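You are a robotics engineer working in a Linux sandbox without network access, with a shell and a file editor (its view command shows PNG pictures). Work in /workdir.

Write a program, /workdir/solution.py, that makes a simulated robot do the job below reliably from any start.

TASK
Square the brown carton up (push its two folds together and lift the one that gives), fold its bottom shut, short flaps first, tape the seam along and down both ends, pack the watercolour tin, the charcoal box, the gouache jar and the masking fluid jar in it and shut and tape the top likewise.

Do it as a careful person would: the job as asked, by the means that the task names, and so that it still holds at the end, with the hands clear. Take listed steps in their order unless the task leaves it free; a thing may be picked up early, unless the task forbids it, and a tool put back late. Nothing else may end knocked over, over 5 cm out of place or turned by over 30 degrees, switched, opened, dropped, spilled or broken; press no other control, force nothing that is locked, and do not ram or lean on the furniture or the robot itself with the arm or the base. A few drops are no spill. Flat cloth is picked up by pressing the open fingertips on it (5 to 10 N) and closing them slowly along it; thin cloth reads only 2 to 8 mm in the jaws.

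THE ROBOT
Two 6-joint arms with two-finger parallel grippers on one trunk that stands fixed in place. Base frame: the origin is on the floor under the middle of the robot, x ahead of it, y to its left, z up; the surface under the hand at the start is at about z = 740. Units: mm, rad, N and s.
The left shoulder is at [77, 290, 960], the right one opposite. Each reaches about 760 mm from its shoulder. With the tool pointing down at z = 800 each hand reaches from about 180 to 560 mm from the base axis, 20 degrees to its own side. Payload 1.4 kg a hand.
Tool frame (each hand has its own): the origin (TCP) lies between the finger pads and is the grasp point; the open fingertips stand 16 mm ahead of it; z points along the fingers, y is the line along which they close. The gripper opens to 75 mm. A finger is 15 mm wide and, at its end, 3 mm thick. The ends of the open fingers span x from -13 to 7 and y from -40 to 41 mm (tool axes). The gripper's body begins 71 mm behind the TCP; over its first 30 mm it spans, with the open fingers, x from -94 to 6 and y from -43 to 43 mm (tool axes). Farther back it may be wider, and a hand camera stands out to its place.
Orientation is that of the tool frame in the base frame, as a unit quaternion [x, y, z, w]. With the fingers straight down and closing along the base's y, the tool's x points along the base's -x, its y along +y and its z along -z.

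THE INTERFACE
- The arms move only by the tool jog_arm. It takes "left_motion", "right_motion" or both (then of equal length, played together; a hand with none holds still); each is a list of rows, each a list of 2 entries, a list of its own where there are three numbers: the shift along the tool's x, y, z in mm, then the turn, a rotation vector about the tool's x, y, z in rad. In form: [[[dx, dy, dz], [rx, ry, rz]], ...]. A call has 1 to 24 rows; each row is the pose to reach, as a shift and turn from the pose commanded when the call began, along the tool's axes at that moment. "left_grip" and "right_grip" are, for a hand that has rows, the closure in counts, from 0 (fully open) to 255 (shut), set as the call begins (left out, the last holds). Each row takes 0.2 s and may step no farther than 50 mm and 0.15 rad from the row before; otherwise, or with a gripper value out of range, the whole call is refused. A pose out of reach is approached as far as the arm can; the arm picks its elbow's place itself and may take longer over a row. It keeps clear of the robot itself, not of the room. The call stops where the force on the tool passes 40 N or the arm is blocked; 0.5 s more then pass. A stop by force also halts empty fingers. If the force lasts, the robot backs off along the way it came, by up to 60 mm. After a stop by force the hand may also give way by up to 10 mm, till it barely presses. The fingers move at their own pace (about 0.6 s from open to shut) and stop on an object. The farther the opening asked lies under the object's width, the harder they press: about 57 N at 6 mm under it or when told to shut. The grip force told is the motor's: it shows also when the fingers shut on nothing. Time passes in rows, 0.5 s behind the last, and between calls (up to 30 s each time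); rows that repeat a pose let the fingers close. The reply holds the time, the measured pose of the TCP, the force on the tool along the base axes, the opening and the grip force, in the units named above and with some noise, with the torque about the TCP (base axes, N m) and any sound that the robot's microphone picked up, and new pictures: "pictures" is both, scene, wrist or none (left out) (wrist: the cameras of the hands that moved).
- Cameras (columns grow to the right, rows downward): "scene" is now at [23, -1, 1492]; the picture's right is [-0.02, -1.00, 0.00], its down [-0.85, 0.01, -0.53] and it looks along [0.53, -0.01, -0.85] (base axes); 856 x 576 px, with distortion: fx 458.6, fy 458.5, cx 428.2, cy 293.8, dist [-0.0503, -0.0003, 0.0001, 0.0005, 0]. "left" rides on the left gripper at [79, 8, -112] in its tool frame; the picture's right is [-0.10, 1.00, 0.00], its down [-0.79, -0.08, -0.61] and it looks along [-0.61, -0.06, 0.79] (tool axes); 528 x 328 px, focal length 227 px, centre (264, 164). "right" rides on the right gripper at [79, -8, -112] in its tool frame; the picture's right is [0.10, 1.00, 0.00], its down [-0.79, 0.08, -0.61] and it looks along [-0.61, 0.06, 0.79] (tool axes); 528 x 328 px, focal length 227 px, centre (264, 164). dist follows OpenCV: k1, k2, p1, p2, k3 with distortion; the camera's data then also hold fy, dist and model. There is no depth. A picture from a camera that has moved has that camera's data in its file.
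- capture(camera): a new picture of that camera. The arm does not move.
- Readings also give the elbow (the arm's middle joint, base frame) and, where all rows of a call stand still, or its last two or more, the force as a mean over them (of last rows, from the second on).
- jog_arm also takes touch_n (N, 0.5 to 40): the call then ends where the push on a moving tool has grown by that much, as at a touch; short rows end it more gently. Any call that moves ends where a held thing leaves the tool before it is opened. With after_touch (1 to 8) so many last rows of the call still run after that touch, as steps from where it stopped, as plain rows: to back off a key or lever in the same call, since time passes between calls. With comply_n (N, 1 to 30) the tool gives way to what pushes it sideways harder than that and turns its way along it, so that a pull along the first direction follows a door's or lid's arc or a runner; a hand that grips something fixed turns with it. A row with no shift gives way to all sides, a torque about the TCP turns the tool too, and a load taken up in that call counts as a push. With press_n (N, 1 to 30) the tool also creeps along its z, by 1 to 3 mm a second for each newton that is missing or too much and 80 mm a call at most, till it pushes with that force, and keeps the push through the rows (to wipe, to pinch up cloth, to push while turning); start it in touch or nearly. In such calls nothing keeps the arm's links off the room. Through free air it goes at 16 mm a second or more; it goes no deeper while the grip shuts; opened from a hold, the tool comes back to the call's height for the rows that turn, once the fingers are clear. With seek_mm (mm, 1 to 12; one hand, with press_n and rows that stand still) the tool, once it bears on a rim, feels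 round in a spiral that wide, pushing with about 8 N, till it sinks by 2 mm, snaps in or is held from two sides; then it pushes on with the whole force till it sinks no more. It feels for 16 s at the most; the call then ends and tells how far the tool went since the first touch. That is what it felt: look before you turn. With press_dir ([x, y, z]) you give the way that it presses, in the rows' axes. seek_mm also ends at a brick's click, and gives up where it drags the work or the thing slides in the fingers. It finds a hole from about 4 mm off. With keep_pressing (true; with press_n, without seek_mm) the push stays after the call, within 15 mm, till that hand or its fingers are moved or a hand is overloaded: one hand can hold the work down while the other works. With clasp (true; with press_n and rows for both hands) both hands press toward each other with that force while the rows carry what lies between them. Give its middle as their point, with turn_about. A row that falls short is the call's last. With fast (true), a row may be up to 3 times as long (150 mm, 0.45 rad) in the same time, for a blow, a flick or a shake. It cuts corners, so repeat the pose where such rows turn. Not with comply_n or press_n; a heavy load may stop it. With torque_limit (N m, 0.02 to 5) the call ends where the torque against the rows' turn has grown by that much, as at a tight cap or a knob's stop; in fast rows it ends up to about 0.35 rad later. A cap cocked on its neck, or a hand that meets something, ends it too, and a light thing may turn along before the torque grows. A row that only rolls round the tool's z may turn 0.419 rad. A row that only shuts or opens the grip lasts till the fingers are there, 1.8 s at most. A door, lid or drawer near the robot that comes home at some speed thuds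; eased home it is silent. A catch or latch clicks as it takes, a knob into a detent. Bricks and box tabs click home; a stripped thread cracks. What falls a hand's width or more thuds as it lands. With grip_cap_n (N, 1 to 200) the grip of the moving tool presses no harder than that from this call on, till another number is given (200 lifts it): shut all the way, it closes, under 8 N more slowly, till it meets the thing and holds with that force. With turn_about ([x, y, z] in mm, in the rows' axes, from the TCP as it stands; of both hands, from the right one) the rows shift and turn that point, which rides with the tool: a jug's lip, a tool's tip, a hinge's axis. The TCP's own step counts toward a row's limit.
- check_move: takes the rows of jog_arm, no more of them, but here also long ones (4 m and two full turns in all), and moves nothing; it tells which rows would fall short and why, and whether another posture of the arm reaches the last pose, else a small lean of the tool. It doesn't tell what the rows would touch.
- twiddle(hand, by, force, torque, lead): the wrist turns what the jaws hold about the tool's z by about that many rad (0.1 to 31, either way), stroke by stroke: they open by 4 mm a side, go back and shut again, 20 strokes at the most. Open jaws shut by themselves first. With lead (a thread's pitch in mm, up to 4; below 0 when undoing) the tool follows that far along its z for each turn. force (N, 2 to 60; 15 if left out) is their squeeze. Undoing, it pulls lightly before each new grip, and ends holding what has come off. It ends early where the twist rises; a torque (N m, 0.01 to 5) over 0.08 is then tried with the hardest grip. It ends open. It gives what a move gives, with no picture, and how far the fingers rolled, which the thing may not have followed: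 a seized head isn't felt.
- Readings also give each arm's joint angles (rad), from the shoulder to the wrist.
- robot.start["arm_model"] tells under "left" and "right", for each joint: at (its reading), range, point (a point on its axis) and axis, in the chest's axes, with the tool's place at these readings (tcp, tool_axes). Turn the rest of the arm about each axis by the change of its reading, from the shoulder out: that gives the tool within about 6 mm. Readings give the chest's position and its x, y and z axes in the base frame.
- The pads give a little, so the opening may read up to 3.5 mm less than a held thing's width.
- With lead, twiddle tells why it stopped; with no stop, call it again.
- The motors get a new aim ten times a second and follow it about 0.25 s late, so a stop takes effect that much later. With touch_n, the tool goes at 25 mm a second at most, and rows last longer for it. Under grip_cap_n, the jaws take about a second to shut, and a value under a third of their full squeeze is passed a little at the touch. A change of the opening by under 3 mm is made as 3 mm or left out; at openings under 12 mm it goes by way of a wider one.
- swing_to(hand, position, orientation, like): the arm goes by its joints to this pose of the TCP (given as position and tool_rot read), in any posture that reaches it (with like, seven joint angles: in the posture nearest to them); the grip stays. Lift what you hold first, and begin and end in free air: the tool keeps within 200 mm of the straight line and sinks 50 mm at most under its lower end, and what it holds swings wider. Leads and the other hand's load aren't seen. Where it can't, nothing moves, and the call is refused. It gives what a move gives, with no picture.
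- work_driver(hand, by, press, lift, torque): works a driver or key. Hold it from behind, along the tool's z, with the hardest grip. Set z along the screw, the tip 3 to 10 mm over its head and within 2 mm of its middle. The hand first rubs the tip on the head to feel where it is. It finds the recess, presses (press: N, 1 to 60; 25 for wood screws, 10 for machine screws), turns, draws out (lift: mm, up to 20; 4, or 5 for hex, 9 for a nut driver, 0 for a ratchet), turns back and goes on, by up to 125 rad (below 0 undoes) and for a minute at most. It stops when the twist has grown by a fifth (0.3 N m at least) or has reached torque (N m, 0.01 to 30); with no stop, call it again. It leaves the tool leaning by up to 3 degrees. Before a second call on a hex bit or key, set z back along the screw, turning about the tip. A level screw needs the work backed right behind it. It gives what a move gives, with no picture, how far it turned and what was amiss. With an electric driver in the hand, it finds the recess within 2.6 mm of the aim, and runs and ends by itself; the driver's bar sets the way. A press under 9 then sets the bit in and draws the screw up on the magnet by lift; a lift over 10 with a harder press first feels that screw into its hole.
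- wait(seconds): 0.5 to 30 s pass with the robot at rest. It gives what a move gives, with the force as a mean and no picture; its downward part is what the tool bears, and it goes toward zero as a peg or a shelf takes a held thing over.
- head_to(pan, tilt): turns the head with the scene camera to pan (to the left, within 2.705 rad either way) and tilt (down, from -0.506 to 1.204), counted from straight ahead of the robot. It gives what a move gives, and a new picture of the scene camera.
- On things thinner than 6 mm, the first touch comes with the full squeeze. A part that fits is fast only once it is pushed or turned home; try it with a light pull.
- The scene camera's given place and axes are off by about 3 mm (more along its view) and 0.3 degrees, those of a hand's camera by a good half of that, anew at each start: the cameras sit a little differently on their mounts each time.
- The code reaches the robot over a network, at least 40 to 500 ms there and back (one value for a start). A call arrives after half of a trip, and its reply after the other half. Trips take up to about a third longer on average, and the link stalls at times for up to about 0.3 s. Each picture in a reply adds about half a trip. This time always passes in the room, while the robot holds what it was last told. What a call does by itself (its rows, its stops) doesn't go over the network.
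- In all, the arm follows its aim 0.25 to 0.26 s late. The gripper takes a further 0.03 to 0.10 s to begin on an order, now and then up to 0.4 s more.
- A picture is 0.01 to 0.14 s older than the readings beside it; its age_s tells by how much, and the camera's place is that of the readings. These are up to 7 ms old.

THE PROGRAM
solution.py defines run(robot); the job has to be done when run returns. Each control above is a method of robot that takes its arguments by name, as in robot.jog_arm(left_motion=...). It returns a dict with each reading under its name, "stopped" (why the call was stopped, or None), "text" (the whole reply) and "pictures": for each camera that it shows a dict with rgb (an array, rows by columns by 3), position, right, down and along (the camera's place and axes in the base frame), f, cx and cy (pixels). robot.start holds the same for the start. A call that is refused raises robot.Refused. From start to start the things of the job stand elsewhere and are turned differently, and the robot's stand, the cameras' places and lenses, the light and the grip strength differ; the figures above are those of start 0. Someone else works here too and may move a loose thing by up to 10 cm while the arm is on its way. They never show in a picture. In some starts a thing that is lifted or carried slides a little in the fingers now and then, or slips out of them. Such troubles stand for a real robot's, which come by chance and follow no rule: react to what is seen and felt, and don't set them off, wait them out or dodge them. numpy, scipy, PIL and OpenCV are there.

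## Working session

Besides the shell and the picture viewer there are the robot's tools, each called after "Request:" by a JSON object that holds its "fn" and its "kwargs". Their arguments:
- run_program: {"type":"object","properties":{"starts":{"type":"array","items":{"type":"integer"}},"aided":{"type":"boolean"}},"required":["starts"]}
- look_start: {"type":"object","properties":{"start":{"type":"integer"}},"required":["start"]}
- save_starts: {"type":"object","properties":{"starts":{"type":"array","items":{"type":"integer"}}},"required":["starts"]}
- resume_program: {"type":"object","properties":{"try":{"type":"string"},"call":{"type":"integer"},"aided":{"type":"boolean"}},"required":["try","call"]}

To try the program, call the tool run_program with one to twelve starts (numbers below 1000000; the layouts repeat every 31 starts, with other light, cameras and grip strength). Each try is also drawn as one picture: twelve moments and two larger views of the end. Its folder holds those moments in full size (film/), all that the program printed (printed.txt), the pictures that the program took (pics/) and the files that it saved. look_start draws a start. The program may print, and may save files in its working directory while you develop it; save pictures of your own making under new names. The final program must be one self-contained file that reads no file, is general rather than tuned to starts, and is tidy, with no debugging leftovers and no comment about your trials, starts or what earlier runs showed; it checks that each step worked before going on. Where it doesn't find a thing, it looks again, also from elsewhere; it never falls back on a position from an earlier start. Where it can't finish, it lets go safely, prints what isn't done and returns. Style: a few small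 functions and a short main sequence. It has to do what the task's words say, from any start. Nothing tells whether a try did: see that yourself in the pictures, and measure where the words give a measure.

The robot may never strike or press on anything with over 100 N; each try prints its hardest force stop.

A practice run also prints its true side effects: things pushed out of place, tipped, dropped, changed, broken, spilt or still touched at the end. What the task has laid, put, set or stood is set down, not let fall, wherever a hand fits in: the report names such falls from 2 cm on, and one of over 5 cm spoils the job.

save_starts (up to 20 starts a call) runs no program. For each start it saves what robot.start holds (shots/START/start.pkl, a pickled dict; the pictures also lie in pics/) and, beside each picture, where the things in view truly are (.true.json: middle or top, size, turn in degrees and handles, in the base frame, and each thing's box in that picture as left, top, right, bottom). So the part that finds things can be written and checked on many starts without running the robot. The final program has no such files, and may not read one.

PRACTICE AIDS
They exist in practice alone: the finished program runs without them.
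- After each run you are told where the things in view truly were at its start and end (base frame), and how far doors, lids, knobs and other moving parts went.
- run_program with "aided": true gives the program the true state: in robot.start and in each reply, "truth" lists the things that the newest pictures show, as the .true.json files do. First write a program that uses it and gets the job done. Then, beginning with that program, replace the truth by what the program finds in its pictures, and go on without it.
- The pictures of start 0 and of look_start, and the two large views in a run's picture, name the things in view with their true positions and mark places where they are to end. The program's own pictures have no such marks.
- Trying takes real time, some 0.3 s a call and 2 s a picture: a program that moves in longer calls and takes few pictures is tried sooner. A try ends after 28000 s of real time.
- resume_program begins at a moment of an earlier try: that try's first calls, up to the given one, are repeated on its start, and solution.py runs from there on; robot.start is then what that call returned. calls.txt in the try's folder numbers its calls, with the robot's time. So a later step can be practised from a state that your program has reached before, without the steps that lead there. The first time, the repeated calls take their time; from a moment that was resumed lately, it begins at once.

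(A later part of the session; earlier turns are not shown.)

```bash
cd /workdir; cat src/d_view.py src/e_things.py src/f_find.py
```

```text
# ---------------------------------------------------------------- seeing

def camera_of(picture):
    T = shift(*picture["position"])
    T[:3, :3] = np.column_stack([picture["right"], picture["down"], picture["along"]])
    return T


class View:
    """A picture, with its camera's pose and its colours as seen against the table's."""

    def __init__(self, picture, camera, arms, bare, table_colours):
        self.lens = {key: picture[key] for key in ("f", "fy", "cx", "cy", "dist") if picture.get(key) is not None}
        self.camera = camera
        red, green, blue = np.moveaxis(np.log(cv2.GaussianBlur(np.float32(picture["rgb"]), (0, 0), 0.6) + 6), -1, 0)
        warm, greenish = red - blue, green - (red + blue) / 2
        self.hidden = np.zeros(warm.shape, np.uint8)
        for arm in arms:
            self.hide(*arm.balls(arm.q))
        if len(table_colours) < 6:
            pixels = self.project(bare)
            table_colours.append(self.sample(np.dstack([warm, greenish]), pixels)[self.visible(pixels)])
        table = np.vstack([*table_colours, [0, 0]])
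        tint = np.median(table[table[:, 0] <= np.percentile(table[:, 0], 35)], 0).astype(np.float32)
        warm, greenish, light = warm - tint[0], greenish - tint[1], (red + green + blue) / 3
        light = light - np.median(light)
        self.colours = {"card": np.clip((warm - 0.16) / 0.4, 0, 1) * (greenish > -0.12),
                        "warm": warm,
                        "not blue": np.clip(warm, -0.6, 0.1) / 0.8 + light / 2,
                        "blue": np.clip((-warm - 0.2) / 0.3, 0, 1),
                        "black": np.clip((-light - 0.4) / 0.5, 0, 1) * (np.abs(warm - 0.05) < 0.3),
                        "light": light / 0.9,
                        "paper": light / 0.6 + np.clip(warm, 0, 0.25) / 0.4,
                        "yellow": np.clip((greenish - 0.12) / 0.25, 0, 1),
                        "pink": np.clip((-greenish - 0.04) / 0.12, 0, 1) * (warm < 0.95),
                        "red": np.clip((-greenish - 0.05) / 0.3, 0, 1)}

    def project(self, points, camera=None):
        local = at(inv(self.camera if camera is None else camera), points)
        depth = np.maximum(local[..., 2], 10)
        x, y = np.clip(local[..., 0] / depth, -20, 20), np.clip(local[..., 1] / depth, -20, 20)
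        k1, k2, p1, p2, k3 = self.lens.get("dist", np.zeros(5))
        r = np.minimum(x * x + y * y, 2.5)
        gain = 1 + r * (k1 + r * (k2 + r * k3))
        x, y = x * gain + 2 * p1 * x * y + p2 * (r + 2 * x * x), y * gain + p1 * (r + 2 * y * y) + 2 * p2 * x * y
        f = self.lens["f"]
        return np.stack([self.lens["cx"] + f * x, self.lens["cy"] + self.lens.get("fy", f) * y], -1) - 0.5

    def hide(self, centres, radii):
        around = np.array([(cos(a), sin(a), 0) for a in range(0, 360, 30)])
        for centre, radius in zip(centres, radii):
            sight = centre - self.camera[:3, 3]
            if sight @ self.camera[:3, 2] > radius + 5:
                rim = centre + 1.1 * radius * at(pointing(sight, x=self.camera[:3, 0]), around)
                cv2.fillConvexPoly(self.hidden, cv2.convexHull(np.int32(self.project(rim))), 1)

    @staticmethod
    def sample(image, pixels):
        grid = np.float32(pixels).reshape(len(pixels), -1, 2)
        values = cv2.remap(image, grid, None, cv2.INTER_LINEAR, borderMode=cv2.BORDER_REPLICATE)
        return values.reshape(pixels.shape[:-1] + image.shape[2:])

    def visible(self, pixels):
        inside = ((pixels > 2) & (pixels < np.array(self.hidden.shape[::-1]) - 3)).all(-1)
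        return inside & (self.sample(self.hidden, pixels) == 0)

    def plan_view(self, colour, xs, ys, height):
        """The colour as it lies on a level plane (rows along x), and where that is in sight."""
        points = np.stack(np.broadcast_arrays(xs[:, None], ys[None], height), -1)
        pixels = self.project(points)
        return self.sample(self.colours[colour], pixels), self.visible(pixels)


def outline(view, camera, parts):
    """Places on the silhouette of convex parts: two corners' numbers, a share between them, the outward normal."""
    first, hulls, places = 0, [], []
    for part in parts:
        pixels = np.float32(view.project(part, camera))
        order = cv2.convexHull(pixels, returnPoints=False)[:, 0]
        along = np.roll(pixels[order], -1, 0) - pixels[order]
        lengths = np.linalg.norm(along, axis=1) + 1e-6
        normals = along[:, ::-1] * [1, -1] / lengths[:, None]
        hulls.append((normals, (normals * pixels[order]).sum(1)))
        for i, j, length, normal in zip(order, np.roll(order, -1), lengths, normals):
            count = int(min(length / 5 + (0.6 if len(part) > 8 else 0), 30))
            places += [(first + i, first + j, (k + 0.5) / count, *normal) for k in range(count)]
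        first += len(part)
    places = np.array(places).reshape(-1, 5)
    outside = view.project(points_at(parts, places), camera) + 1.5 * places[:, 3:]
    covered = np.any([(outside @ normals.T < offsets).all(1) for normals, offsets in hulls], 0)
    return places[~covered]


def points_at(parts, places):
    corners, share = np.vstack(parts), places[:, 2:3]
    return corners[places[:, 0].astype(int)] * (1 - share) + corners[places[:, 1].astype(int)] * share


def edges(view, camera, parts, colour, reach):
    """Seek the colour's edge near the silhouette. Gives the places in sight, the edge's pixels and where it shows."""
    places = outline(view, camera, parts)
    pixels = view.project(points_at(parts, places), camera)
    if len(places):
        seen = view.visible(pixels)
        places, pixels = places[seen], pixels[seen]
    if not len(places):
        return places, pixels, np.zeros(0, bool)
    offsets = np.arange(-reach - 2.5, reach + 2.6, 0.5)
    profile = view.sample(view.colours[colour], pixels[:, None] + offsets[:, None] * places[:, None, 3:])
    step = sum(profile[:, 5 - k:-5 - k] - profile[:, 5 + k:profile.shape[1] - 5 + k] for k in (2, 3, 4)) / 3
    offsets = offsets[5:-5]
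    best = (np.minimum(step, 1.5) - 0.3 * np.abs(offsets) / reach).argmax(1)
    weights = np.maximum(step, 0) ** 3 * (np.abs(offsets - offsets[best, None]) <= 2) + 1e-9
    found = pixels + ((weights * offsets).sum(1) / weights.sum(1))[:, None] * places[:, 3:]
    return places, found, (step[np.arange(len(best)), best] > 0.4) & view.visible(found)


def fit(scene, guess, spread, reaches, start=None):
    """Adjust numbers till silhouettes lie on their edges. scene(numbers) lists (view, camera, parts, colour).

    Gives the numbers and, for each entry of the scene, how many places match and how many are in sight."""
    guess, spread = np.array(guess, float), np.array(spread, float)
    numbers, free = np.array(guess if start is None else start), np.flatnonzero(spread)
    for reach in reaches:
        matches = [edges(*entry, reach) for entry in scene(numbers)]

        def misses(values):
            return [((view.project(points_at(parts, places[good]), camera) - found[good]) * places[good, 3:]).sum(1)
                    for (view, camera, parts, _), (places, found, good) in zip(scene(values), matches)]

        miss = np.concatenate(misses(numbers))
        slopes = np.array([np.concatenate(misses(numbers + 0.01 * spread[i] * (np.arange(len(guess)) == i))) - miss
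                           for i in free]).T / 0.01
        change = np.zeros(len(free))
        for scale in np.geomspace(reach, max(0.7, reach / 8), 6):
            weighted = slopes.T * 0.25 / (1 + ((miss + slopes @ change) / scale) ** 2)
            change = np.linalg.solve(weighted @ slopes + np.eye(len(free)),
                                     -weighted @ miss - (numbers - guess)[free] / spread[free])
        numbers[free] += change * spread[free]
    return numbers, [((np.abs(m) < 2).sum(), len(match[0])) for m, match in zip(misses(numbers), matches)]


def table_edges(view):
    """The x of the table's front edge and the y of its left edge."""
    def first_line(xs, ys, axis):
        maps = [view.plan_view(colour, xs, ys, TABLE)[0] for colour in ("light", "paper")]
        steps = sum(np.abs(np.take(m, range(3, m.shape[axis]), axis) - np.take(m, range(m.shape[axis] - 3), axis))
                    for m in maps)
        lines = np.percentile(steps, 35, axis=1 - axis)
        first = np.argmax(lines > 0.12 + 2 * np.median(lines[:20]))
        return (xs, ys)[axis][first + 2 + lines[first:first + 4].argmax()]

    front = first_line(np.arange(440, 130, -2.0), np.arange(-640, 90, 5.0), 0)
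    return front, first_line(np.arange(front + 20, front + 560, 5.0), np.arange(60, 480, 2.0), 1)


def clutter_edge(view, front, start):
    """The y, to the right of a start, at which the wooden things on the table begin."""
    ys = np.arange(start, start - 200, -4.0)
    wood = view.plan_view("card", np.arange(front + 60, front + 380, 4.0), ys, TABLE)[0] > 0.5
    return ys[np.argmax(np.r_[wood.mean(0)[:-1] > 0.12, True])]


def search(view, thing, yaws, low, high):
    """Slide and turn the thing's silhouette between two corners on the table; gives the best x, y and yaw."""
    eye, cell = view.camera[:3, 3], thing.blur / 2
    state = thing.state.copy()
    level = np.vstack(thing.parts(state))[:, 2].mean()
    stencils = []
    for state[2] in yaws:
        stencils.append([((eye + (p - eye) * ((level - eye[2]) / (p[:, 2:] - eye[2])))[:, :2] - state[:2]) / cell
                         for p in thing.parts(state)])
    half = int(min(max(np.abs(np.vstack(s)).max() for s in stencils), 200)) + 6
    xs, ys = (np.arange(a - half * cell, b + (half + 1) * cell, cell) for a, b in zip(low, high))
    image, seen = view.plan_view(thing.colour, xs, ys, level)
    filled = cv2.GaussianBlur(image * seen, (0, 0), 4) / (cv2.GaussianBlur(np.float32(seen), (0, 0), 4) + 1e-3)
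    image = np.where(seen, image, filled)
    best = []
    for yaw, polygons in zip(yaws, stencils):
        mask = np.zeros((2 * half + 1,) * 2, np.float32)
        for polygon in polygons:
            cv2.fillConvexPoly(mask, cv2.convexHull(np.int32((polygon[:, ::-1] + half) * 16)), 1, shift=4)
        mask -= cv2.GaussianBlur(mask, (0, 0), 2)
        score = cv2.matchTemplate(image, mask / np.abs(mask).sum(), cv2.TM_CCORR)
        i, j = np.unravel_index(score.argmax(), score.shape)
        best.append((score[i, j], xs[i + half], ys[j + half], yaw))
    return max(best)[1:]


# ---------------------------------------------------------------- the things on the table

def ring(x, y, z, radius):
    return np.array([(x + radius * cos(a), y + radius * sin(a), z) for a in range(0, 360, 20)])


def patch(xs, ys, z):
    return np.array([(x, y, z) for x in xs for y in ys], float)


class Thing:
    """Something on the table: its state begins with x, y and yaw; its marks are convex parts of one colour."""

    def __init__(self, name, colour, marks, blocks, period, blur):
        self.name, self.colour, self.marks, self.blocks = name, colour, marks, blocks
        self.period, self.blur = period, blur
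        self.state, self.level = np.array([450.0, -100, 0]), 0

    @property
    def spread(self):
        return 20, 20, 10 * bool(self.period)

    @property
    def frame(self):
        return up(spot(*self.state[:3]), self.level)

    def expect(self, frame):
        self.state = np.r_[frame[:2, 3], yaw_of(frame), self.state[3:]]

    def parts(self, state):
        return [at(up(spot(*state[:3]), self.level), mark) for mark in self.marks]

    def boxes(self):
        return [Box(self.frame, *block) for block in self.blocks]


def block(length, width, height):
    return (-length / 2, length / 2), (-width / 2, width / 2), (0, height)


class Item(Thing):
    """A thing to pack; its length lies along its x. Each of its stances, the proper one first, gives its size, the
    colour and the shape that it is known by, and its period, which an upright jar has none of."""

    def __init__(self, name, *stances):
        super().__init__(name, None, [], [], 0, 4)
        self.stances, self.weight, self.cap = stances, 0.8, 22
        self.lie(0)

    def lie(self, stance):
        (length, width, height), self.colour, mark, self.period = self.stances[stance]
        self.length, self.width, self.height, self.middle = length, width, height, (0, 0, height / 2)
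        self.marks, self.blocks = [mark], [block(length, width, height)]
        self.rim = patch(np.linspace(-length / 2, length / 2, 5), (-width / 2, width / 2), 5)
        self.bulk = [(x * (length - width) / 2, 0, height / 2, 0.6 * width) for x in (-1, 0, 1)]

    def ways_to_hold(self):
        """Where fingers may take it: the way they come from, the place along it, and a twist and a tilt."""
        if self.period:
            places, twists = (0,) + (-20, 20, -38, 38) * (self.length > 90), (0, -14, 14) + (-28, 28) * (self.width < 40)
            return [(Rz(azimuth) @ shift(along), abs(along) / 40, twist, tilt) for azimuth in (0, 180)
                    for along in places for twist in twists for tilt in (0, -12, 12)]
        return [(Rz(azimuth), 0, 0, tilt) for azimuth in range(0, 360, 15) for tilt in (0, -12, 12)]


def flat_item(name, size, colour, label, label_colour):
    """A flat box with a label on top. It may also lie on its face or stand on its edge."""
    length, width, height = size
    return Item(name, (size, label_colour, patch(*block(*label, 0)[:2], height), 180),
                *((size, colour, Box(np.eye(4), *block(*size)).corners(), 180) for size in (size, (length, height, width))))


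def jar(name, width, colour):
    """A jar with a coloured lid. It may also lie on its side."""
    lid = np.vstack([ring(0, 0, z, 21.3) for z in (28.5, 42)])
    return Item(name, ((width, width, 42), colour, lid, 0),
                ((42, width, width), colour, at(shift(-21, 0, width / 2) @ Ry(90), lid), 360))


class Gun(Thing):
    """The tape gun. It lies on its side, with the handle toward its -x."""

    ROLLER = np.array([141.5, -50.5, 29])

    def __init__(self):
        handle = Box(np.eye(4), (-151, -24), (-27, -8.5), (11.5, 42.5))
        blocks = ((-20, 92), (-46, 64), (0, 58)), ((-153, -20), (-29, -6), (0, 46)), ((60, 155), (-64, -15), (0, 58))
        super().__init__("tape gun", "red", [ring(36.3, 9.3, 52.5, 36), handle.corners()], blocks, 360, 8)
        self.width, self.height, self.weight, self.middle, self.cap = 22.5, 39, 3.2, (20, 0, 29), 200
        self.bulk = [(36 + x, 9 + y, 29, 36) for x in (-20, 20) for y in (-20, 20)]
        self.bulk += [(125, -42, 29, 34), (-60, -17, 27, 20), (-135, -17, 27, 20)]

    def ways_to_hold(self):
        return [(shift(-72, -17.5), 0, 0, 0), (shift(-52, -17.5), 0.3, 0, 0)]


class Carton(Thing):
    """State: x, y, yaw and its shape. That is the angle between its walls; how far the flaps at its near or upper end
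    are folded in (the short ones at +y and -y, the long one at +x or on top, the other long one); and the quarter
    turns that it has been tipped: 0 it lies, 1 its bottom is up, 2 it lies taped, 3 it stands on its bottom."""

    LENGTH, WIDTH, FLAP, BOARD = 200, 140, 70, 3.6

    def __init__(self):
        super().__init__("carton", "card", [], [], 180, 10)
        self.state = np.array([450.0, -200, 0, 2, 0, 0, 0, 0, 0])

    def middle(self, state):
        """The height of the walls' middle."""
        return {1: 121, 3: 53}.get(state[8], self.WIDTH / 2 * sin(state[3]) + self.BOARD)

    @property
    def top(self):
        """A frame in the middle of the standing carton's upper end, as high as that is when shut."""
        return up(self.frame, self.middle(self.state) + 53)

    def panels(self, state):
        """Walls and flaps. Lying, the tube's axis is the carton's x; standing, its z."""
        side = self.WIDTH * np.array([-cos(state[3]), sin(state[3])])
        b = -(side + [self.LENGTH, 0]) / 2
        a, c, d = b + [self.LENGTH, 0], b + side, -b
        walls = (a, d, 47, state[4]), (c, b, 47, state[5]), (d, c, 51, state[6]), (b, a, 51, state[7])
        half, panels = self.BOARD / 2, []
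        for start, end, hinge, fold in walls:
            length = np.linalg.norm(end - start)
            wall = shift(0, *start) @ Rx(np.degrees(np.arctan2(*(end - start)[::-1]))) @ shift(z=-half)
            flap = (0, self.FLAP), (2, length - 2), (-half, half)
            panels += [(wall, (-hinge, hinge), (0, length), (-half, half)),
                       (wall @ shift(-hinge) @ Ry(180 + fold), *flap),
                       (wall @ shift(hinge) @ Ry(-90 * (state[8] > 1)), *flap)]
        frame = spot(*state[:3]) @ shift(z=self.middle(state)) @ Ry(state[8] % 2 * 90)
        return [Box(frame @ T, *extent) for T, *extent in panels]

    def parts(self, state):
        return [panel.corners() for panel in self.panels(state)]

    def boxes(self):
        return self.panels(self.state)


def the_things():
    things = (Carton(), Gun(), flat_item("watercolour tin", (115, 50, 22), "blue", (105, 39.5), "not blue"),
              flat_item("charcoal box", (110, 36, 26), "black", (100, 28.5), "light"),
              jar("gouache jar", 45, "yellow"), jar("masking fluid jar", 41, "pink"))
    return {thing.name: thing for thing in things}


ITEMS = "watercolour tin", "charcoal box", "gouache jar", "masking fluid jar"
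FLAT_ITEMS = ITEMS[:2]


# ---------------------------------------------------------------- finding things

def match(views, thing, guess, spread):
    """Fit a thing to the views; gives its state and the share of its outline that matches."""
    state, counts = fit(lambda x: [(view, view.camera, thing.parts(x), thing.colour) for view in views],
                        guess, np.pad(spread, (0, len(guess) - len(spread))), (12, 8, 5, 3, 3))
    matched, seen = np.sum(counts, 0)
    whole = len(outline(views[0], views[0].camera, thing.parts(state)))
    return state, matched / max(seen, 0.4 * whole, 8)


def sight(rig, name, views, spread=None, reach=130, enough=0.62):
    """Update a thing from the views: where it should be, or else within reach of there. Tells how well it matches."""
    thing = rig.things[name]
    spread = thing.spread if spread is None else spread
    state, share = match(views, thing, thing.state, spread) if name in rig.known else (None, 0)
    if share < 0.8 and reach:
        low = np.maximum(thing.state[:2] - reach, (rig.front, -760))
        high = np.minimum(thing.state[:2] + reach, (rig.front + 470, rig.left_edge - 10))
        yaws = thing.state[2] + (np.arange(-thing.period / 2, thing.period / 2, 4) if thing.period else np.zeros(1))
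        guess = np.r_[search(views[0], thing, yaws, low, high), thing.state[3:]]
        state, share = max((state, share), match(views, thing, guess, spread), key=lambda result: result[1])
    twins = [rig.things[other] for other in FLAT_ITEMS if name in FLAT_ITEMS and other != name
             and (other in rig.known or rig.things[other].level)]
    if share < enough or any(np.hypot(*(state[:2] - twin.state[:2])) < 25 for twin in twins):
        return 0
    thing.state = state
    rig.known.add(name)
    return share


def judge(rig, *shapes):
    """Find the carton, and tell which of the shapes fits it best; the first is the likeliest."""
    rig.stand_aside()
    carton, view, place, results = rig.carton, rig.look(), rig.carton.state[:3], []
    for shape in shapes:
        carton.state = np.r_[place, shape]
        share = sight(rig, "carton", [view], (20, 20, 10, 6 * (shape[0] > 10)), reach=250)
        results.append((share * (1 if results else 1.04), carton.state))
        spy(rig, "judge", (share, *carton.state))
    best = int(np.argmax([share for share, _ in results]))
    share, carton.state = results[best]
    if not share:
        find(rig, "carton")
    return best


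def find(rig, name, spread=None):
    """Look for a thing: from the head, then with the arms out of the way, then from the hands."""
    if not sight(rig, name, [rig.look()], spread):
        rig.stand_aside()
        if not sight(rig, name, [rig.look()], spread, reach=600):
            middle = np.r_[rig.things[name].state[:2], TABLE]
            for arm in rig.arms:
                for posture in outlooks(rig, arm, middle, 2):
                    rig.travel({arm: posture})
                    if sight(rig, name, [rig.look(arm)], spread, reach=300):
                        return rig.things[name]
                rig.travel({arm: ASIDE})
            rig.known -= {name} & set(ITEMS)
            raise Trouble(f"the {name} can't be found")
    return rig.things[name]


def approach(rig, name, choose, grips=None, spread=None):
    """Go to the poses that choose() gives first, and look from there; starts anew if the thing has moved."""
    thing = rig.things[name]
    for _ in range(4):
        choice = choose()
        before = thing.frame
        widths = grips if isinstance(grips, dict) else {arm: grips for arm in choice[0] if grips is not None}
        rig.travel(choice[0], widths, hold=2)
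        views = [rig.look(arm) for arm, goal in choice[0].items() if goal is not ASIDE] + [rig.look()]
        seen = sight(rig, name, views, spread, reach=0)
        if not seen:
            find(rig, name, spread)
        if near(before, thing.frame, 12, 0.15):
            if not seen:
                rig.travel(choice[0])
            return choice
        spy(rig, "moved", (name, apart(before, thing.frame)))
    raise Trouble(f"the {name} doesn't stay where it is seen")


def outlooks(rig, arm, middle, count):
    """Postures, as unlike as can be, in which the hand's camera looks at a point from its own side."""
    random, found = np.random.default_rng(1), []
    for distance in np.linspace(270, 720, 2500):
        way = heading(random.uniform(-110, 30) * arm.side, random.uniform(35, 88))
        eye = shift(*(middle - way * distance)) @ pointing(way, x=np.cross(UP, way))
        T = eye @ Rz(random.uniform(-100, 100)) @ Rx(-8) @ inv(arm.camera)
        if arm.slack(T) > 0.2 and 850 < T[2, 3] < 1080:
            found.append(arm.solve(T))
    found = np.array(found)
    centres, radii = arm.balls(found)
    own_side = (arm.side * (centres[..., 1] - np.clip(middle[1], -120, 0)) - radii).min(-1) > 15
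    found = found[own_side & (arm.clearance(found, rig.boxes()) > 45)][:90]
    chosen = list(found[:1])
    while 0 < len(chosen) < count:
        chosen.append(found[np.linalg.norm(found[:, None] - chosen, axis=2).min(1).argmax()])
    order = [arm.q]
    while chosen:
        order.append(chosen.pop(int(np.linalg.norm(chosen - order[-1], axis=1).argmin())))
    return order[1:]


def face_carton(view, carton):
    """Turn the flat carton's frame so that its +y points to the fold next to the slits in its upper side."""
    def brightness(y):
        strips = [[(x, y + dy, 11) for x in (-105, -90, -75, -60, 60, 75, 90, 105)] for dy in range(-8, 9)]
        return view.sample(view.colours["light"], view.project(at(carton.frame, strips))).mean(1).min()

    carton.state[2] = wrap(carton.state[2] + 180 * (brightness(-33) < brightness(33)))


def survey(rig):
    """Find the table, the leaflet that stands on it, and the things of the job."""
    rig.stand_aside()
    rig.call("head_to", pan=-0.08, tilt=1.0)
    view = rig.look()
    rig.front, rig.left_edge = table_edges(view)
    leaflet = Thing("leaflet", "paper", [np.vstack([patch([0], (-210, 210), 0), patch([150], (-210, 210), 265)])], [], 360, 10)
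    leaflet.state[:2] = rig.front + 400, -200
    sheet = spot(*search(view, leaflet, np.arange(-24, 25, 2), (rig.front + 300, -450), (rig.front + 520, 0)))
    rig.fixed.append(Box(sheet @ Ry(29.5), (-4, 200), (-215, 215), (-10, 310)))
    rig.back = at(sheet, patch([0], (-210, 210), 0))[:, 0].min()
    rig.gun.state[1] = -500
    for name in rig.things:
        if not sight(rig, name, [view], reach=450):
            find(rig, name)
    face_carton(view, rig.carton)
    rig.gun_home = rig.gun.frame
    clutter = clutter_edge(view, rig.front, rig.gun_home[1, 3] - 135)
    rig.fixed.append(Box(np.eye(4), (rig.front + 85, 1200), (-1500, clutter + 15), (0, 930)))
    rig.work = spot(max(410, rig.front + 70), np.clip(rig.gun_home[1, 3] + 420, -125, -40))
    return view


def calibrate(rig, head_view):
    """Fit the arms' joint offsets and the cameras' mounts to views of the things from many postures."""
    middle, shots = np.r_[rig.carton.state[:2], TABLE], []
    for postures in zip(*(outlooks(rig, arm, middle, 6) for arm in rig.arms)):
        rig.travel(dict(zip(rig.arms, postures)), hold=4)
        shots += [(rig.look(arm), arm, arm.q) for arm in rig.arms]
    things = list(rig.things.values())

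    def nudge(x):
        return shift(*x[:3]) @ turn(x[3:])

    def own(x, arm):
        return np.split(x[6:21] if arm is rig.left else x[21:36], (6, 9))

    def scene(x, count):
        cameras = [(head_view, head_view.camera @ nudge(x[:6]))]
        for view, arm, q in shots:
            offset, base, mount = own(x, arm)
            cameras.append((view, shift(*base) @ links(arm.side, q + offset)[-1] @ arm.camera @ nudge(mount)))
        parts = [thing.parts(np.r_[x[36 + 3 * i:39 + 3 * i], thing.state[3:]]) for i, thing in enumerate(things[:count])]
        return [(view, camera, p, thing.colour) for view, camera in cameras for p, thing in zip(parts, things)]

    arm_spread = [0.012, 0.012, 0.015, 0.04, 0.03, 0.05, 10, 4, 3] + [1.5] * 3 + [0.003] * 3
    guess = np.concatenate([np.zeros(36)] + [thing.state[:3] for thing in things])
    spread = np.concatenate([[3, 3, 4] + [0.005] * 3, arm_spread, arm_spread] + [thing.spread for thing in things])
    x, _ = fit(lambda x: scene(x, 1), guess, spread * (np.arange(len(guess)) < 39), (40, 28, 18, 10, 6))
    x, counts = fit(lambda x: scene(x, len(things)), guess, spread, (8, 5, 3, 3), x)
    matched, seen = np.sum(counts[::len(things)], 0)
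    if matched < 0.8 * seen:
        raise Trouble("the views of the hands and the head don't agree")
    rig.head = rig.head @ nudge(x[:6])
    for arm in rig.arms:
        arm.offset, base, mount = own(x, arm)
        arm.base, arm.camera = shift(*base), arm.camera @ nudge(mount)
        arm.goal = arm.frames(arm.want)[-1]
    rig.fixed[1].span[0, 1] = 165 + max(0, *(arm.base[0, 3] for arm in rig.arms))
    for i, thing in enumerate(things):
        thing.state[:3] = x[36 + 3 * i:39 + 3 * i]
```

```bash
cd /workdir; cat src/g_items.py src/l_pack.py src/y_main.py src/z_dev.py x/all.py
```

```text
# ---------------------------------------------------------------- picking and placing

PITCHES = -15, 0, 12, 24, 34, 42, 48, 52, 56, 60
HANDOVER = Box(spot(400, 0), (-99, 100), (-90, 70), (0, 99))


def lowest(arm, T, width):
    """How far the fingertips, and how far the rest of the hand, reach below the TCP."""
    tips = Box(T, (-13, 7), (-width / 2 - 3, width / 2 + 3), (15, 16))
    rest = [Box(T, (-62, 7), (-width / 2 - 25, width / 2 + 25), (-71, -58)), Box(T, (-94, 6), (-43, 43), (-88, -71)),
            Box(T, (77, 103), (8 * arm.side - 13, 8 * arm.side + 13), (-133, -107))]
    return T[2, 3] - tips.corners()[:, 2].min(), T[2, 3] - min(box.corners()[:, 2].min() for box in rest)


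def grasps(arm, thing):
    """Ways to take a thing, the plainest first: their cost, and the tool's pose in the thing's frame as it shuts
    and once it has shut."""
    found = []
    for (place, cost, twist, tilt), pitch in itertools.product(thing.ways_to_hold(), PITCHES):
        hand = Ry(-pitch) @ pointing(-UP, x=-X)
        turned = place @ Rz(twist) @ hand @ Rx(tilt)
        tips, rest = lowest(arm, turned, 75)
        height = max(tips + 4, rest + 5, thing.height - 14)
        if height - lowest(arm, turned, -thing.width)[0] < thing.height - 12:
            cost += abs(pitch) / 40 + abs(twist) / 12 + abs(tilt) / 10
            found.append((cost, up(turned, height), up(place @ hand, height)))
    return sorted(found, key=lambda way: way[0])


def hover(T, height=60):
    return up(T @ shift(z=-0.4 * height), 0.7 * height)


def room(rig, arm, T, name, width=75):
    """How far the open hand keeps from all but the named thing, at a pose and above it; negative if out of reach."""
    poses = T, hover(T)
    if min(map(arm.slack, poses)) < 0.07 or any(near(P, B, 30, 0.3) for B in arm.barred for P in poses):
        return -99
    width, arm.width = arm.width, width
    gap = arm.clearance(np.array([arm.solve(P) for P in poses]), rig.boxes(but=[name])[1:]).min()
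    arm.width = width
    return gap


def free_places(rig, name, keep_off=()):
    """Places for an item that are clear of all else and of the given boxes, with their cost: the near and roomy ones
    first, and those along the table's left edge where room has to be kept."""
    item = rig.things[name]
    places = np.mgrid[rig.front + 30:660:16, rig.left_edge - 30:-150:-12, -180:180:22.5].reshape(3, -1).T
    places = places[np.abs(places[:, 2]) < (135 if item.period else 91)]
    rims = np.array([at(spot(x, y, item.state[2] + yaw), item.rim) for x, y, yaw in places])
    gaps = [box.distance(rims).min(1) - 3 * (box in keep_off) for box in [*rig.boxes(but=[name])[1:], *keep_off]]
    margin = np.minimum(rims[..., 0] - rig.front, rig.left_edge - rims[..., 1]).min(1)
    cost = np.hypot(*(places[:, :2] - item.state[:2]).T) / 200 + np.abs(places[:, 2]) / 150
    cost += np.maximum(places[:, 0] - 520, 0) / 100 - np.interp(np.min(gaps, 0), (11, 22, 45), (0, 1.2, 2))
    cost += bool(keep_off) * (rig.left_edge - rims[..., 1].min(1)) / 80
    return [(cost[i], spot(*places[i, :2], item.state[2] + places[i, 2]))
            for i in np.argsort(cost) if margin[i] > 7 and min(gap[i] for gap in gaps) > 11]


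def best_move(rig, name, places):
    """The hand, the grasp and the one of the places that make the plainest and roomiest move; None if there is none."""
    item, best = rig.things[name], (np.inf, None)
    for arm in rig.arms:
        ways = [(cost - min(gap, 12) / 8, shut, held) for cost, shut, held in grasps(arm, item)
                if (gap := room(rig, arm, item.frame @ shut, name)) > -1]
        for cost, shut, held in sorted(ways, key=lambda way: way[0])[:60]:
            for price, place in places[:600]:
                if cost + price - 1.5 > best[0] - 0.1:
                    break
                gap = room(rig, arm, place @ held, name)
                if gap > -1 and cost + price - min(gap, 12) / 8 < best[0]:
                    best = cost + price - min(gap, 12) / 8, (arm, shut, held, place)
    return best[1]


def holds(arm):
    return abs(arm.width - arm.held.width + 1) < 6


def check_hold(arm):
    if not holds(arm):
        raise Trouble(f"the {arm.held.name} isn't in the fingers")


def pick(rig, arm, name, shut, held):
    """From above a thing: go down, shut the fingers on it and lift it."""
    T = rig.things[name].frame @ shut
    rig.move({arm: hover(T, 30)}, settle=1)
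    rig.move({arm: T}, step=10)
    if not near(arm.pose, T, 18, 0.12):
        arm.barred.append(T)
        raise Trouble(f"the fingers don't get round the {name}")
    rig.grip({arm: 0}, rig.things[name].cap)
    arm.held, arm.grasp = rig.things[name], held
    check_hold(arm)
    rig.known.discard(name)
    rig.move({arm: hover(T, 35)}, step=15)


def put(rig, arm, place):
    """Carry the held thing to a place on the table and set it down."""
    thing, T = arm.held, place @ arm.grasp
    rig.travel({arm: hover(T, 35)}, settle=1)
    check_hold(arm)
    rig.move({arm: T}, step=10)
    arm.held = None
    thing.expect(place)
    rig.known.add(thing.name)
    rig.move({arm: up(T, -1.5)})
    rig.grip({arm: 75})
    rig.move({arm: hover(T)})


def handy_places(rig, name):
    """Free places at which the left hand takes an item with ease."""
    def cost(place):
        way = place[:2, 3] - (60, 300)
        askew = wrap(yaw_of(place) - np.degrees(np.arctan2(*way[::-1])), 180) if rig.things[name].period else 0
        return abs(askew) / 30 + abs(np.hypot(*way) - 440) / 60

    return sorted(((price + cost(place), place) for price, place in free_places(rig, name)), key=lambda entry: entry[0])


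def move_thing(rig, name, places, relay=True):
    """Put a thing in one of the places that places() lists; gives where it was taken from."""
    def choose():
        move = best_move(rig, name, places())
        if not move and relay and name in ITEMS:
            bring_near(rig, name)
            move = best_move(rig, name, places())
        if not move:
            raise Trouble(f"no hand can move the {name}")
        return {move[0]: hover(thing.frame @ move[1]), rig.other(move[0]): ASIDE}, *move

    thing = rig.things[name]
    _, arm, shut, held, place = approach(rig, name, choose, 75)
    origin = thing.frame
    pick(rig, arm, name, shut, held)
    put(rig, arm, place)
    return origin


def items_in(rig, zone, margin):
    """The items that lie in a zone, from left to right."""
    items = [rig.things[name] for name in ITEMS if name in rig.known]
    return [item.name for item in sorted(items, key=lambda item: -item.state[1])
            if min(box.distance(at(item.frame, item.rim)).min() for box in zone) < margin]


def bring_near(rig, name):
    """Carry an item to where it is easy to take; if need be, clear the way to it and turn it first."""
    def stuck():
        return not best_move(rig, name, handy_places(rig, name))

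    x, y, _ = rig.things[name].state
    lane = Box(spot(x, y, np.degrees(np.arctan2(y - 300, x - 60))), (-200, 30), (-85, 85), (0, 99))
    for other in items_in(rig, [lane], 0):
        if other != name and stuck() and best_move(rig, other, free_places(rig, other, [lane, HANDOVER])):
            move_thing(rig, other, lambda: free_places(rig, other, [lane, HANDOVER]), relay=False)
    if stuck():
        shove(rig, name, (-38, 38), 11)
        find(rig, name)
    move_thing(rig, name, lambda: handy_places(rig, name), relay=False)


def clear(rig, zone, margin):
    for _ in range(8):
        names = items_in(rig, zone, margin)
        if not names:
            return
        attempt(rig, move_thing, names[0], lambda: free_places(rig, names[0], zone))
    raise Trouble("the items can't be cleared out of the way")


def touching(rig, arm, name, point, frames, rolls=(0,), width=75):
    """The tool's pose, in a thing's frame, for the fingertips to stay at a point of it all along its way;
    None if there is none."""
    halfway = frames[len(frames) // 2]
    x, y, _ = at(halfway, point)
    outward = np.degrees(np.arctan2(y - 300 * arm.side, x - 60)) - yaw_of(halfway)
    for pitch, swerve, roll in itertools.product((15, 25, 35, 43, 50, 56, 62), (0, -20, 20, -40, 40), rolls):
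        T = shift(*point) @ Rz(outward + swerve) @ Ry(-pitch) @ lean(0, 0) @ Rz(roll) @ shift(3 if roll else -7, 0, -16)
        if T[2, 3] > lowest(arm, T, width)[1] + 4 and all(room(rig, arm, F @ T, name, width) > 0 for F in frames):
            return T
    return None


def drag(rig, name, poses, frames, force):
    """From above: set the fingertips down with this force, and slide a thing with them through the frames."""
    start = rig.things[name].frame
    rig.move({arm: up(start @ T, 3) for arm, T in poses.items()}, step=15, settle=1)
    rig.move({arm: start @ T for arm, T in poses.items()}, dict.fromkeys(poses, -force * UP), hold=2)
    rig.move({arm: [F @ T for F in frames] for arm, T in poses.items()}, step=14, angle=0.06, settle=1)
    rig.relax({arm: hover(frames[-1] @ T) for arm, T in poses.items()})


def shove(rig, name, places, height):
    """Push on the side of a flat item, at one of the places along it: at an end to turn it, high up to lay it flat."""
    item = rig.things[name]
    hand = rig.left if item.state[1] > -60 else rig.right

    def choose():
        shoulder = at(inv(item.frame), (60, 300 * hand.side, 0))
        side = np.sign(shoulder[1])
        frames = [item.frame @ shift(y=-side * way) for way in np.linspace(0, 60, 5)]
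        for along in sorted(places, key=lambda along: along * shoulder[0]):
            T = touching(rig, hand, name, (along, side * (item.width / 2 + 14), height), frames, (90, -90), 0)
            if T is not None:
                return {hand: hover(item.frame @ T), rig.other(hand): ASIDE}, {hand: T}, frames
        raise Trouble(f"no hand gets at the {name}")

    if name not in FLAT_ITEMS:
        raise Trouble(f"no hand reaches the {name}")
    drag(rig, name, *approach(rig, name, choose, 0)[1:], 0)


def shows_in_carton(rig, name, level):
    """Look into the open carton with the right hand. If the item shows in it, it counts as packed, at this level."""
    item, carton = rig.things[name], rig.carton
    rig.travel({rig.right: carton.frame @ shift(0, -35, 205) @ Rz(90) @ pointing(-UP, x=-X), rig.left: ASIDE}, hold=2)
    item.level = level
    rig.known.add(name)
    share = sight(rig, name, [rig.look(rig.right)], reach=110, enough=0.45)
    rig.known.discard(name)
    spy(rig, "packed", (share, at(inv(carton.frame), item.frame[:3, 3])))
    if not share or Box(carton.frame, *block(120, 180, 100)).distance(item.frame[:3, 3]) > 0:
        item.level = 0
    return item.level > 0


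def seek(rig, name, odd):
    """Look for an item from the head and from a hand. Tells whether it lies in the odd stance, not the proper one."""
    def found(reach):
        for stance, first in itertools.product((0, odd), range(len(views))):
            item.lie(stance)
            rig.known.discard(name)
            share = sight(rig, name, views[first:] + views[:first], reach=reach, enough=0.35 if stance else 0.62)
            spy(rig, "stance", (name, stance, first, share, item.state))
            if share:
                return stance
        item.lie(0)
        return None

    rig.stand_aside()
    item, views = rig.things[name], [rig.look()]
    found(300)
    hand = rig.left if item.state[1] > -120 else rig.right
    for posture in outlooks(rig, hand, np.r_[item.state[:2], TABLE], 2):
        rig.travel({hand: posture}, hold=3)
        views.append(rig.look(hand))
    stance = found(150)
    if stance is None:
        raise Trouble(f"the {name} is lost")
    return stance == odd


def recover(rig, name):
    """Find an item that has slipped from the fingers, and lay it flat if it stands on its edge."""
    item = rig.things[name]
    if rig.carton.state[8] == 3 and apart(item.frame, rig.carton.frame)[0] < 220 and shows_in_carton(rig, name, 8):
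        return
    if seek(rig, name, -1) and name in FLAT_ITEMS:
        shove(rig, name, (0, -25, 25), item.height - 7)
        seek(rig, name, 1)


def refresh(rig):
    """Look whether anything on the table has moved, and for whatever has slipped from the fingers."""
    view = rig.look()
    loose = [name for name in ("tape gun", *ITEMS) if not rig.things[name].level]
    for name in loose:
        if name in rig.known or name not in ITEMS:
            sight(rig, name, [view])
    for name in loose:
        if name not in rig.known and name in ITEMS:
            recover(rig, name)


# ---------------------------------------------------------------- packing

# Each item's place across the carton, its height, where along it the fingers hold it, and the hand's tilt.
# The jars stand on the flat things, since the short flaps sweep the carton's ends.
SLOTS = {"watercolour tin": (31, 8, -10, 16), "charcoal box": (-34, 8, -10, 16),
         "gouache jar": (31, 30, 0, 12), "masking fluid jar": (-33, 34, 0, 12)}


def work_place(rig):
    return rig.work


def packing_place(rig):
    """Where the carton's length points to the right shoulder, which lets the upright hand fit in."""
    x, y = max(410, rig.front + 105), -185
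    return spot(x, y, np.degrees(np.arctan2(y + 300, x - 60)) - 90)


def upright_grasp(rig, name, frame):
    """How the right hand can take an item for packing if it lies at this frame: the room it has, and its pose."""
    item = rig.things[name]
    held = shift(SLOTS[name][2], 0, 21 if item.period else 38) @ pointing(-UP, x=-X)
    poses = [Rz(azimuth) @ held for azimuth in range(0, 360, 180 if item.period else 30)]
    gaps = [room(rig, rig.right, frame @ T, name) for T in poses]
    best = int(np.argmax([min(gap, 15) + 5 * min(rig.right.slack(frame @ T), 0.5) for gap, T in zip(gaps, poses)]))
    return gaps[best], poses[best], held


def handover_places(rig, name):
    near = [entry for entry in free_places(rig, name) if np.hypot(*(entry[1][:2, 3] - (60, -300))) < 475]
    return list(itertools.islice((entry for entry in near[:500] if upright_grasp(rig, name, entry[1])[0] > 12), 60))


def pack(rig, name):
    """Bring an item within the right hand's reach, and set it down in its place in the carton."""
    item, hand, (across, level, _, tilt) = rig.things[name], rig.right, SLOTS[name]

    def choose():
        if upright_grasp(rig, name, item.frame)[0] < 2:
            if not handover_places(rig, name):
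                clear(rig, [HANDOVER], 0)
            move_thing(rig, name, lambda: handover_places(rig, name))
        _, shut, held = upright_grasp(rig, name, item.frame)
        return {hand: hover(item.frame @ shut), rig.left: ASIDE}, shut, held

    def over_slot(rise):
        lifted = shift(across, 0, level + item.width / 2 * sin(tilt))
        return rig.carton.frame @ lifted @ Ry(-tilt * np.sign(across)) @ shift(z=rise) @ Rz(90) @ hand.grasp

    def over_flap():
        return shift(*rig.carton.frame[:3, :3] @ (0, -50, 83 - level)) @ over_slot(100)

    if item.level:
        return
    pick(rig, hand, name, *approach(rig, name, choose, 75)[1:])
    approach(rig, "carton", lambda: [{hand: over_flap()}])
    rig.move({hand: over_slot(108 - level)}, settle=1)
    check_hold(hand)
    spy(rig, "mouth", 0)
    rig.move({hand: over_slot(0)}, step=12, hold=2)
    spy(rig, "slot", 0)
    check_hold(hand)
    hand.held = None
    rig.grip({hand: item.width + 9})
    rig.move({hand: [over_slot(108 - level), over_flap()]}, step=18)
    item.expect(rig.carton.frame @ shift(across) @ Rz(90))
    if not shows_in_carton(rig, name, level):
        raise Trouble(f"the {name} doesn't show in the carton")


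# ---------------------------------------------------------------- the job

def draw_back(rig, arm):
    """Pull the fingers out along their length, and lift the hand, as far as there is room."""
    backs = [arm.goal @ shift(z=-back) for back in (50, 25, 0)]
    ways = [[T, up(T, share * max(30, 950 - T[2, 3]))] for share in (1, 0.6, 0.3, 0) for T in backs]
    for way in ways:
        postures = np.array([arm.q, *map(arm.solve, way)])
        gaps = arm.clearance(postures, rig.fixed, rig.other(arm))
        if min(map(arm.slack, way)) > 0 and gaps.min() >= min(5, gaps[0] - 1):
            return rig.move({arm: way}, step=15)


def let_go(rig):
    """Stop pushing, draw the hands clear, put back what they hold, and take them out of the way."""
    for arm in rig.arms:
        arm.rest()
        if arm.held and not holds(arm):
            if arm.held.name not in rig.known:
                arm.held.state[:2] = (arm.pose @ inv(arm.grasp))[:2, 3]
            arm.held = None
    pinching = {arm: min(arm.width + 10, 75) for arm in rig.arms if arm.squeeze > 15 and arm.width > 1 and not arm.held}
    rig.move({arm: arm.goal for arm in rig.arms}, hold=3, grips=pinching)
    for arm in sorted(rig.arms, key=lambda arm: -arm.goal[2, 3]):
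        draw_back(rig, arm)
        rig.confirm(arm)
    for arm in rig.arms:
        if arm.held:
            rig.travel({rig.other(arm): ASIDE})
            put(rig, arm, arm.held.frame)
    rig.stand_aside()


def attempt(rig, step, *arguments):
    """Do a step; after a trouble, let go, look at everything anew and try again."""
    for tries_left in (3, 2, 1, 0):
        try:
            if tries_left < 3:
                let_go(rig)
            if rig.work is not None:
                refresh(rig)
            return step(rig, *arguments)
        except Trouble as trouble:
            print(f"Trouble: {trouble}.")
            if not tries_left:
                raise


def get_ready(rig):
    calibrate(rig, survey(rig))


def closing(end):
    return [(f"folding the short {end} flaps", fold_short_flaps), (f"folding the long {end} flaps", fold_long_flaps),
            (f"taping the {end}", tape_seam)]


STEPS = [("finding the things", get_ready),
         ("squaring the carton up", square_up),
         ("standing it bottom up", tip_over, 1),
         *closing("bottom"),
         ("turning it back", swivel, 0),
         ("laying it on its side", tip_over, 2),
         ("standing it on its bottom", tip_over, 3),
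         ("opening its top", open_short_flaps),
         ("bringing it to the right hand", lead_by_flap, packing_place),
         *((f"packing the {name}", pack, name) for name in ITEMS),
         ("bringing it back to the middle", lead_by_flap, work_place),
         *closing("top"),
         ("putting the tape gun back", return_gun)]


def run(robot):
    rig = Rig(robot)
    for number, (_, step, *arguments) in enumerate(STEPS):
        try:
            attempt(rig, step, *arguments)
        except Trouble:
            print("Not done:", "; ".join(name for name, *_ in STEPS[number:]))
            with contextlib.suppress(Trouble):
                let_go(rig)
            return
    print("The carton is packed and taped.")

# ======================================================================= DEV LAYER (not in the final program)
import pickle, os, base64, time, traceback
np.set_printoptions(precision=1, suppress=True, linewidth=220)
TRUTH = {}
DEV = dict(n=0, log=[], snaps={}, pics=0, arms=[], text=[])
_print = print


def print(*a, end='\n'):
    DEV['text'].append(' '.join(map(str, a)))
    if globals().get('DRY'): _print(*a)



class Spy:
    def __init__(s, robot):
        s.robot, s.start = robot, robot.start
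        s.Refused = getattr(robot, 'Refused', RuntimeError)
        s.note(robot.start)

    def note(s, r):
        DEV['last'] = r
        for t in r.get('truth', []):
            TRUTH[t['name'].replace('brown carton ', '')] = t

    def __getattr__(s, name):
        def call(**kw):
            r = getattr(s.robot, name)(**kw)
            DEV['n'] += 1
            s.note(r)
            small = {k: v for k, v in kw.items() if 'motion' not in k}
            DEV['log'].append((DEV['n'], name, small, {k: v for k, v in r.items() if k not in ('pictures', 'text')}))
            if name == 'jog_arm' and 'rig' in DEV:
                DEV['arms'].append((DEV['n'], [(a.name, a.want, a.sense, a.bias, a.push, bool(a.held), a.goal, a.offset, a.base) for a in DEV['rig'].arms if a.name + '_motion' in kw]))
            return r
        return call


def snap(rig, tag):
    robot, rig.robot = rig.robot, None
    DEV['snaps'][tag] = (DEV['n'], None if globals().get('DRY') else Pick((rig, TRUTH)))
    rig.robot = robot
    print('SNAP', tag, DEV['n'], 't=%.0f' % next((l[3]['clock'] for l in DEV['log'][::-1] if 'clock' in l[3]), 0))


def show(rig, tag=''):
    o = f"{tag} #{DEV['n']}"
    I = lambda v: ','.join('%d' % round(x) for x in v)
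    r = next((l[3] for l in DEV['log'][::-1] if 'clock' in l[3]), None)
    for a in rig.arms:
        T, G = a.pose, a.goal
        o += f" | {a.name[0]} p {I(T[:3,3])} off {I(T[:3,3]-G[:3,3])} deg {I(np.degrees(turn_of(T@inv(G))))} F {I(r[a.name+'_contact_force']) if r else ''} w {a.width:.0f}"
    print(o)


def dev_run(robot, main):
    spy = Spy(robot)
    if STATE:
        DEV['n'], blob = STATE[0], base64.b64decode(STATE[1])
        rig, old = Unpick(blob)
        TRUTH.update({**old, **TRUTH})
        rig.robot = spy
    else:
        rig = Rig(spy)
    DEV['rig'] = rig
    try:
        main(rig)
    except Exception as e:
        print('ERR', repr(e), [f'{f.name}:{f.lineno}' for f in traceback.extract_tb(e.__traceback__)[1:]])
    finally:
        rig.look()
        pickle.dump({k: v for k, v in DEV.items() if k not in ('last', 'rig')}, open('dev.pkl', 'wb'))
        open('log.txt', 'w').write('\n'.join(DEV['text']) + '\n')
        _print(DEV['text'][-1][:200], 'cpu %.0f' % time.process_time())
        robot.head_to(pan=2.5, tilt=-0.5)


class _P(pickle.Pickler):
    def persistent_id(s, o):
        return o.__name__ if isinstance(o, type) and globals().get(o.__name__) is o and o.__module__ == Rig.__module__ else None


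class _U(pickle.Unpickler):
    def persistent_load(s, name):
        return globals()[name]


def Pick(o):
    import io
    f = io.BytesIO(); _P(f).dump(o); return f.getvalue()


def Unpick(b):
    import io
    return _U(io.BytesIO(b)).load()




def true_states():
    T, o = TRUTH, {}
    if 'inside' in T:
        t = T['inside']; m = np.array([*t['top'][:2], 0.]) + 45 * heading(t['yaw'] + 90, 0) + 70 * heading(t['yaw'], 0)
        o['carton'] = [m[0], m[1], wrap(t['yaw'] + 90)]
    for k, n, d in (('tape gun', 'red tape gun', 0),) + tuple((n, n, 90) for n in ITEMS):
        if n in T: o[k] = [*T[n]['centre'][:2], T[n]['yaw'] + d]
    return o


def errors(rig, tag='', names=None):
    t = true_states()
    print(tag, 'ERRS', ' '.join('%s %s' % (k[:4], ','.join('%.0f' % v for v in [*(rig.things[k].state[:2] - t[k][:2]), wrap(rig.things[k].state[2] - t[k][2], rig.things[k].period or 1e-3)])) for k in t if not names or k in names))


def flaps(tag=''):
    T = TRUTH
    print(tag, '#%d' % DEV['n'], ' '.join(''.join(w[0] if w != 'bottom' else '_' for w in k.split()) + ':%d' % t['now'] for k, t in sorted(T.items()) if 'now' in t and abs(t['now']) > 3 and k not in ('back wall', 'right wall')), T.get('inside', {}).get('top'), T.get('inside', {}).get('yaw'), 'tilt', T.get('brown carton', {}).get('tilt'))


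def spy(rig, tag, value):
    if globals().get('DRY'): return
    if tag == 'judge': return print('   judge %.2f' % value[0], ','.join('%d' % round(v) for v in value[1:]))
    if tag in ('stance', 'packed'): return print('  ', tag, value)
    if tag == 'longs': return flaps(f'  longs {value} F ' + ' '.join('%.1f/%.0f' % (np.linalg.norm(a.push), apart(a.pose, a.goal)[0]) for a in rig.arms))
    if tag == 'moved': return print('  MOVED', value)
    if tag == 'tape': return print('  tape', ' '.join('%.2f' % v for v in value))
    if tag == 'roll':
        heard = DEV['last'].get('heard')
        return print('  roll #%d' % DEV['n'], ','.join('%d' % round(v) for v in value[:3]), '->', ','.join('%d' % round(v) for v in value[3:]), heard or '')
    if tag in SPY:
        rig.look(rig.right) if tag in ('gun', 'mouth', 'slot') else rig.look()
    if tag in SPY + ('square', 'true'): flaps(f'  {tag} {value}')
    show(rig, f'  {tag} {value}')
    if tag == 'parted': print('  heard', rig.heard)


SPY = 'gun', 'slot', 'shorts', 'parted'


def carton_error(rig):
    c, t = rig.carton, TRUTH.get('inside')
    print('  carton', c.state)
    flaps('  true')


def job(rig, last=99, retry=True):
    first = int(STATE[2]) if STATE else 0
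    for i, (_, step, *arguments) in enumerate(STEPS):
        if first <= i <= last:
            snap(rig, str(i))
            print('STEP', i, step.__name__, *[a for a in arguments if not callable(a)])
            attempt(rig, step, *arguments) if retry else step(rig, *arguments)
            carton_error(rig)
    snap(rig, str(last + 1))
    print('DONE')
def experiment(rig):
    job(rig, 99)
```

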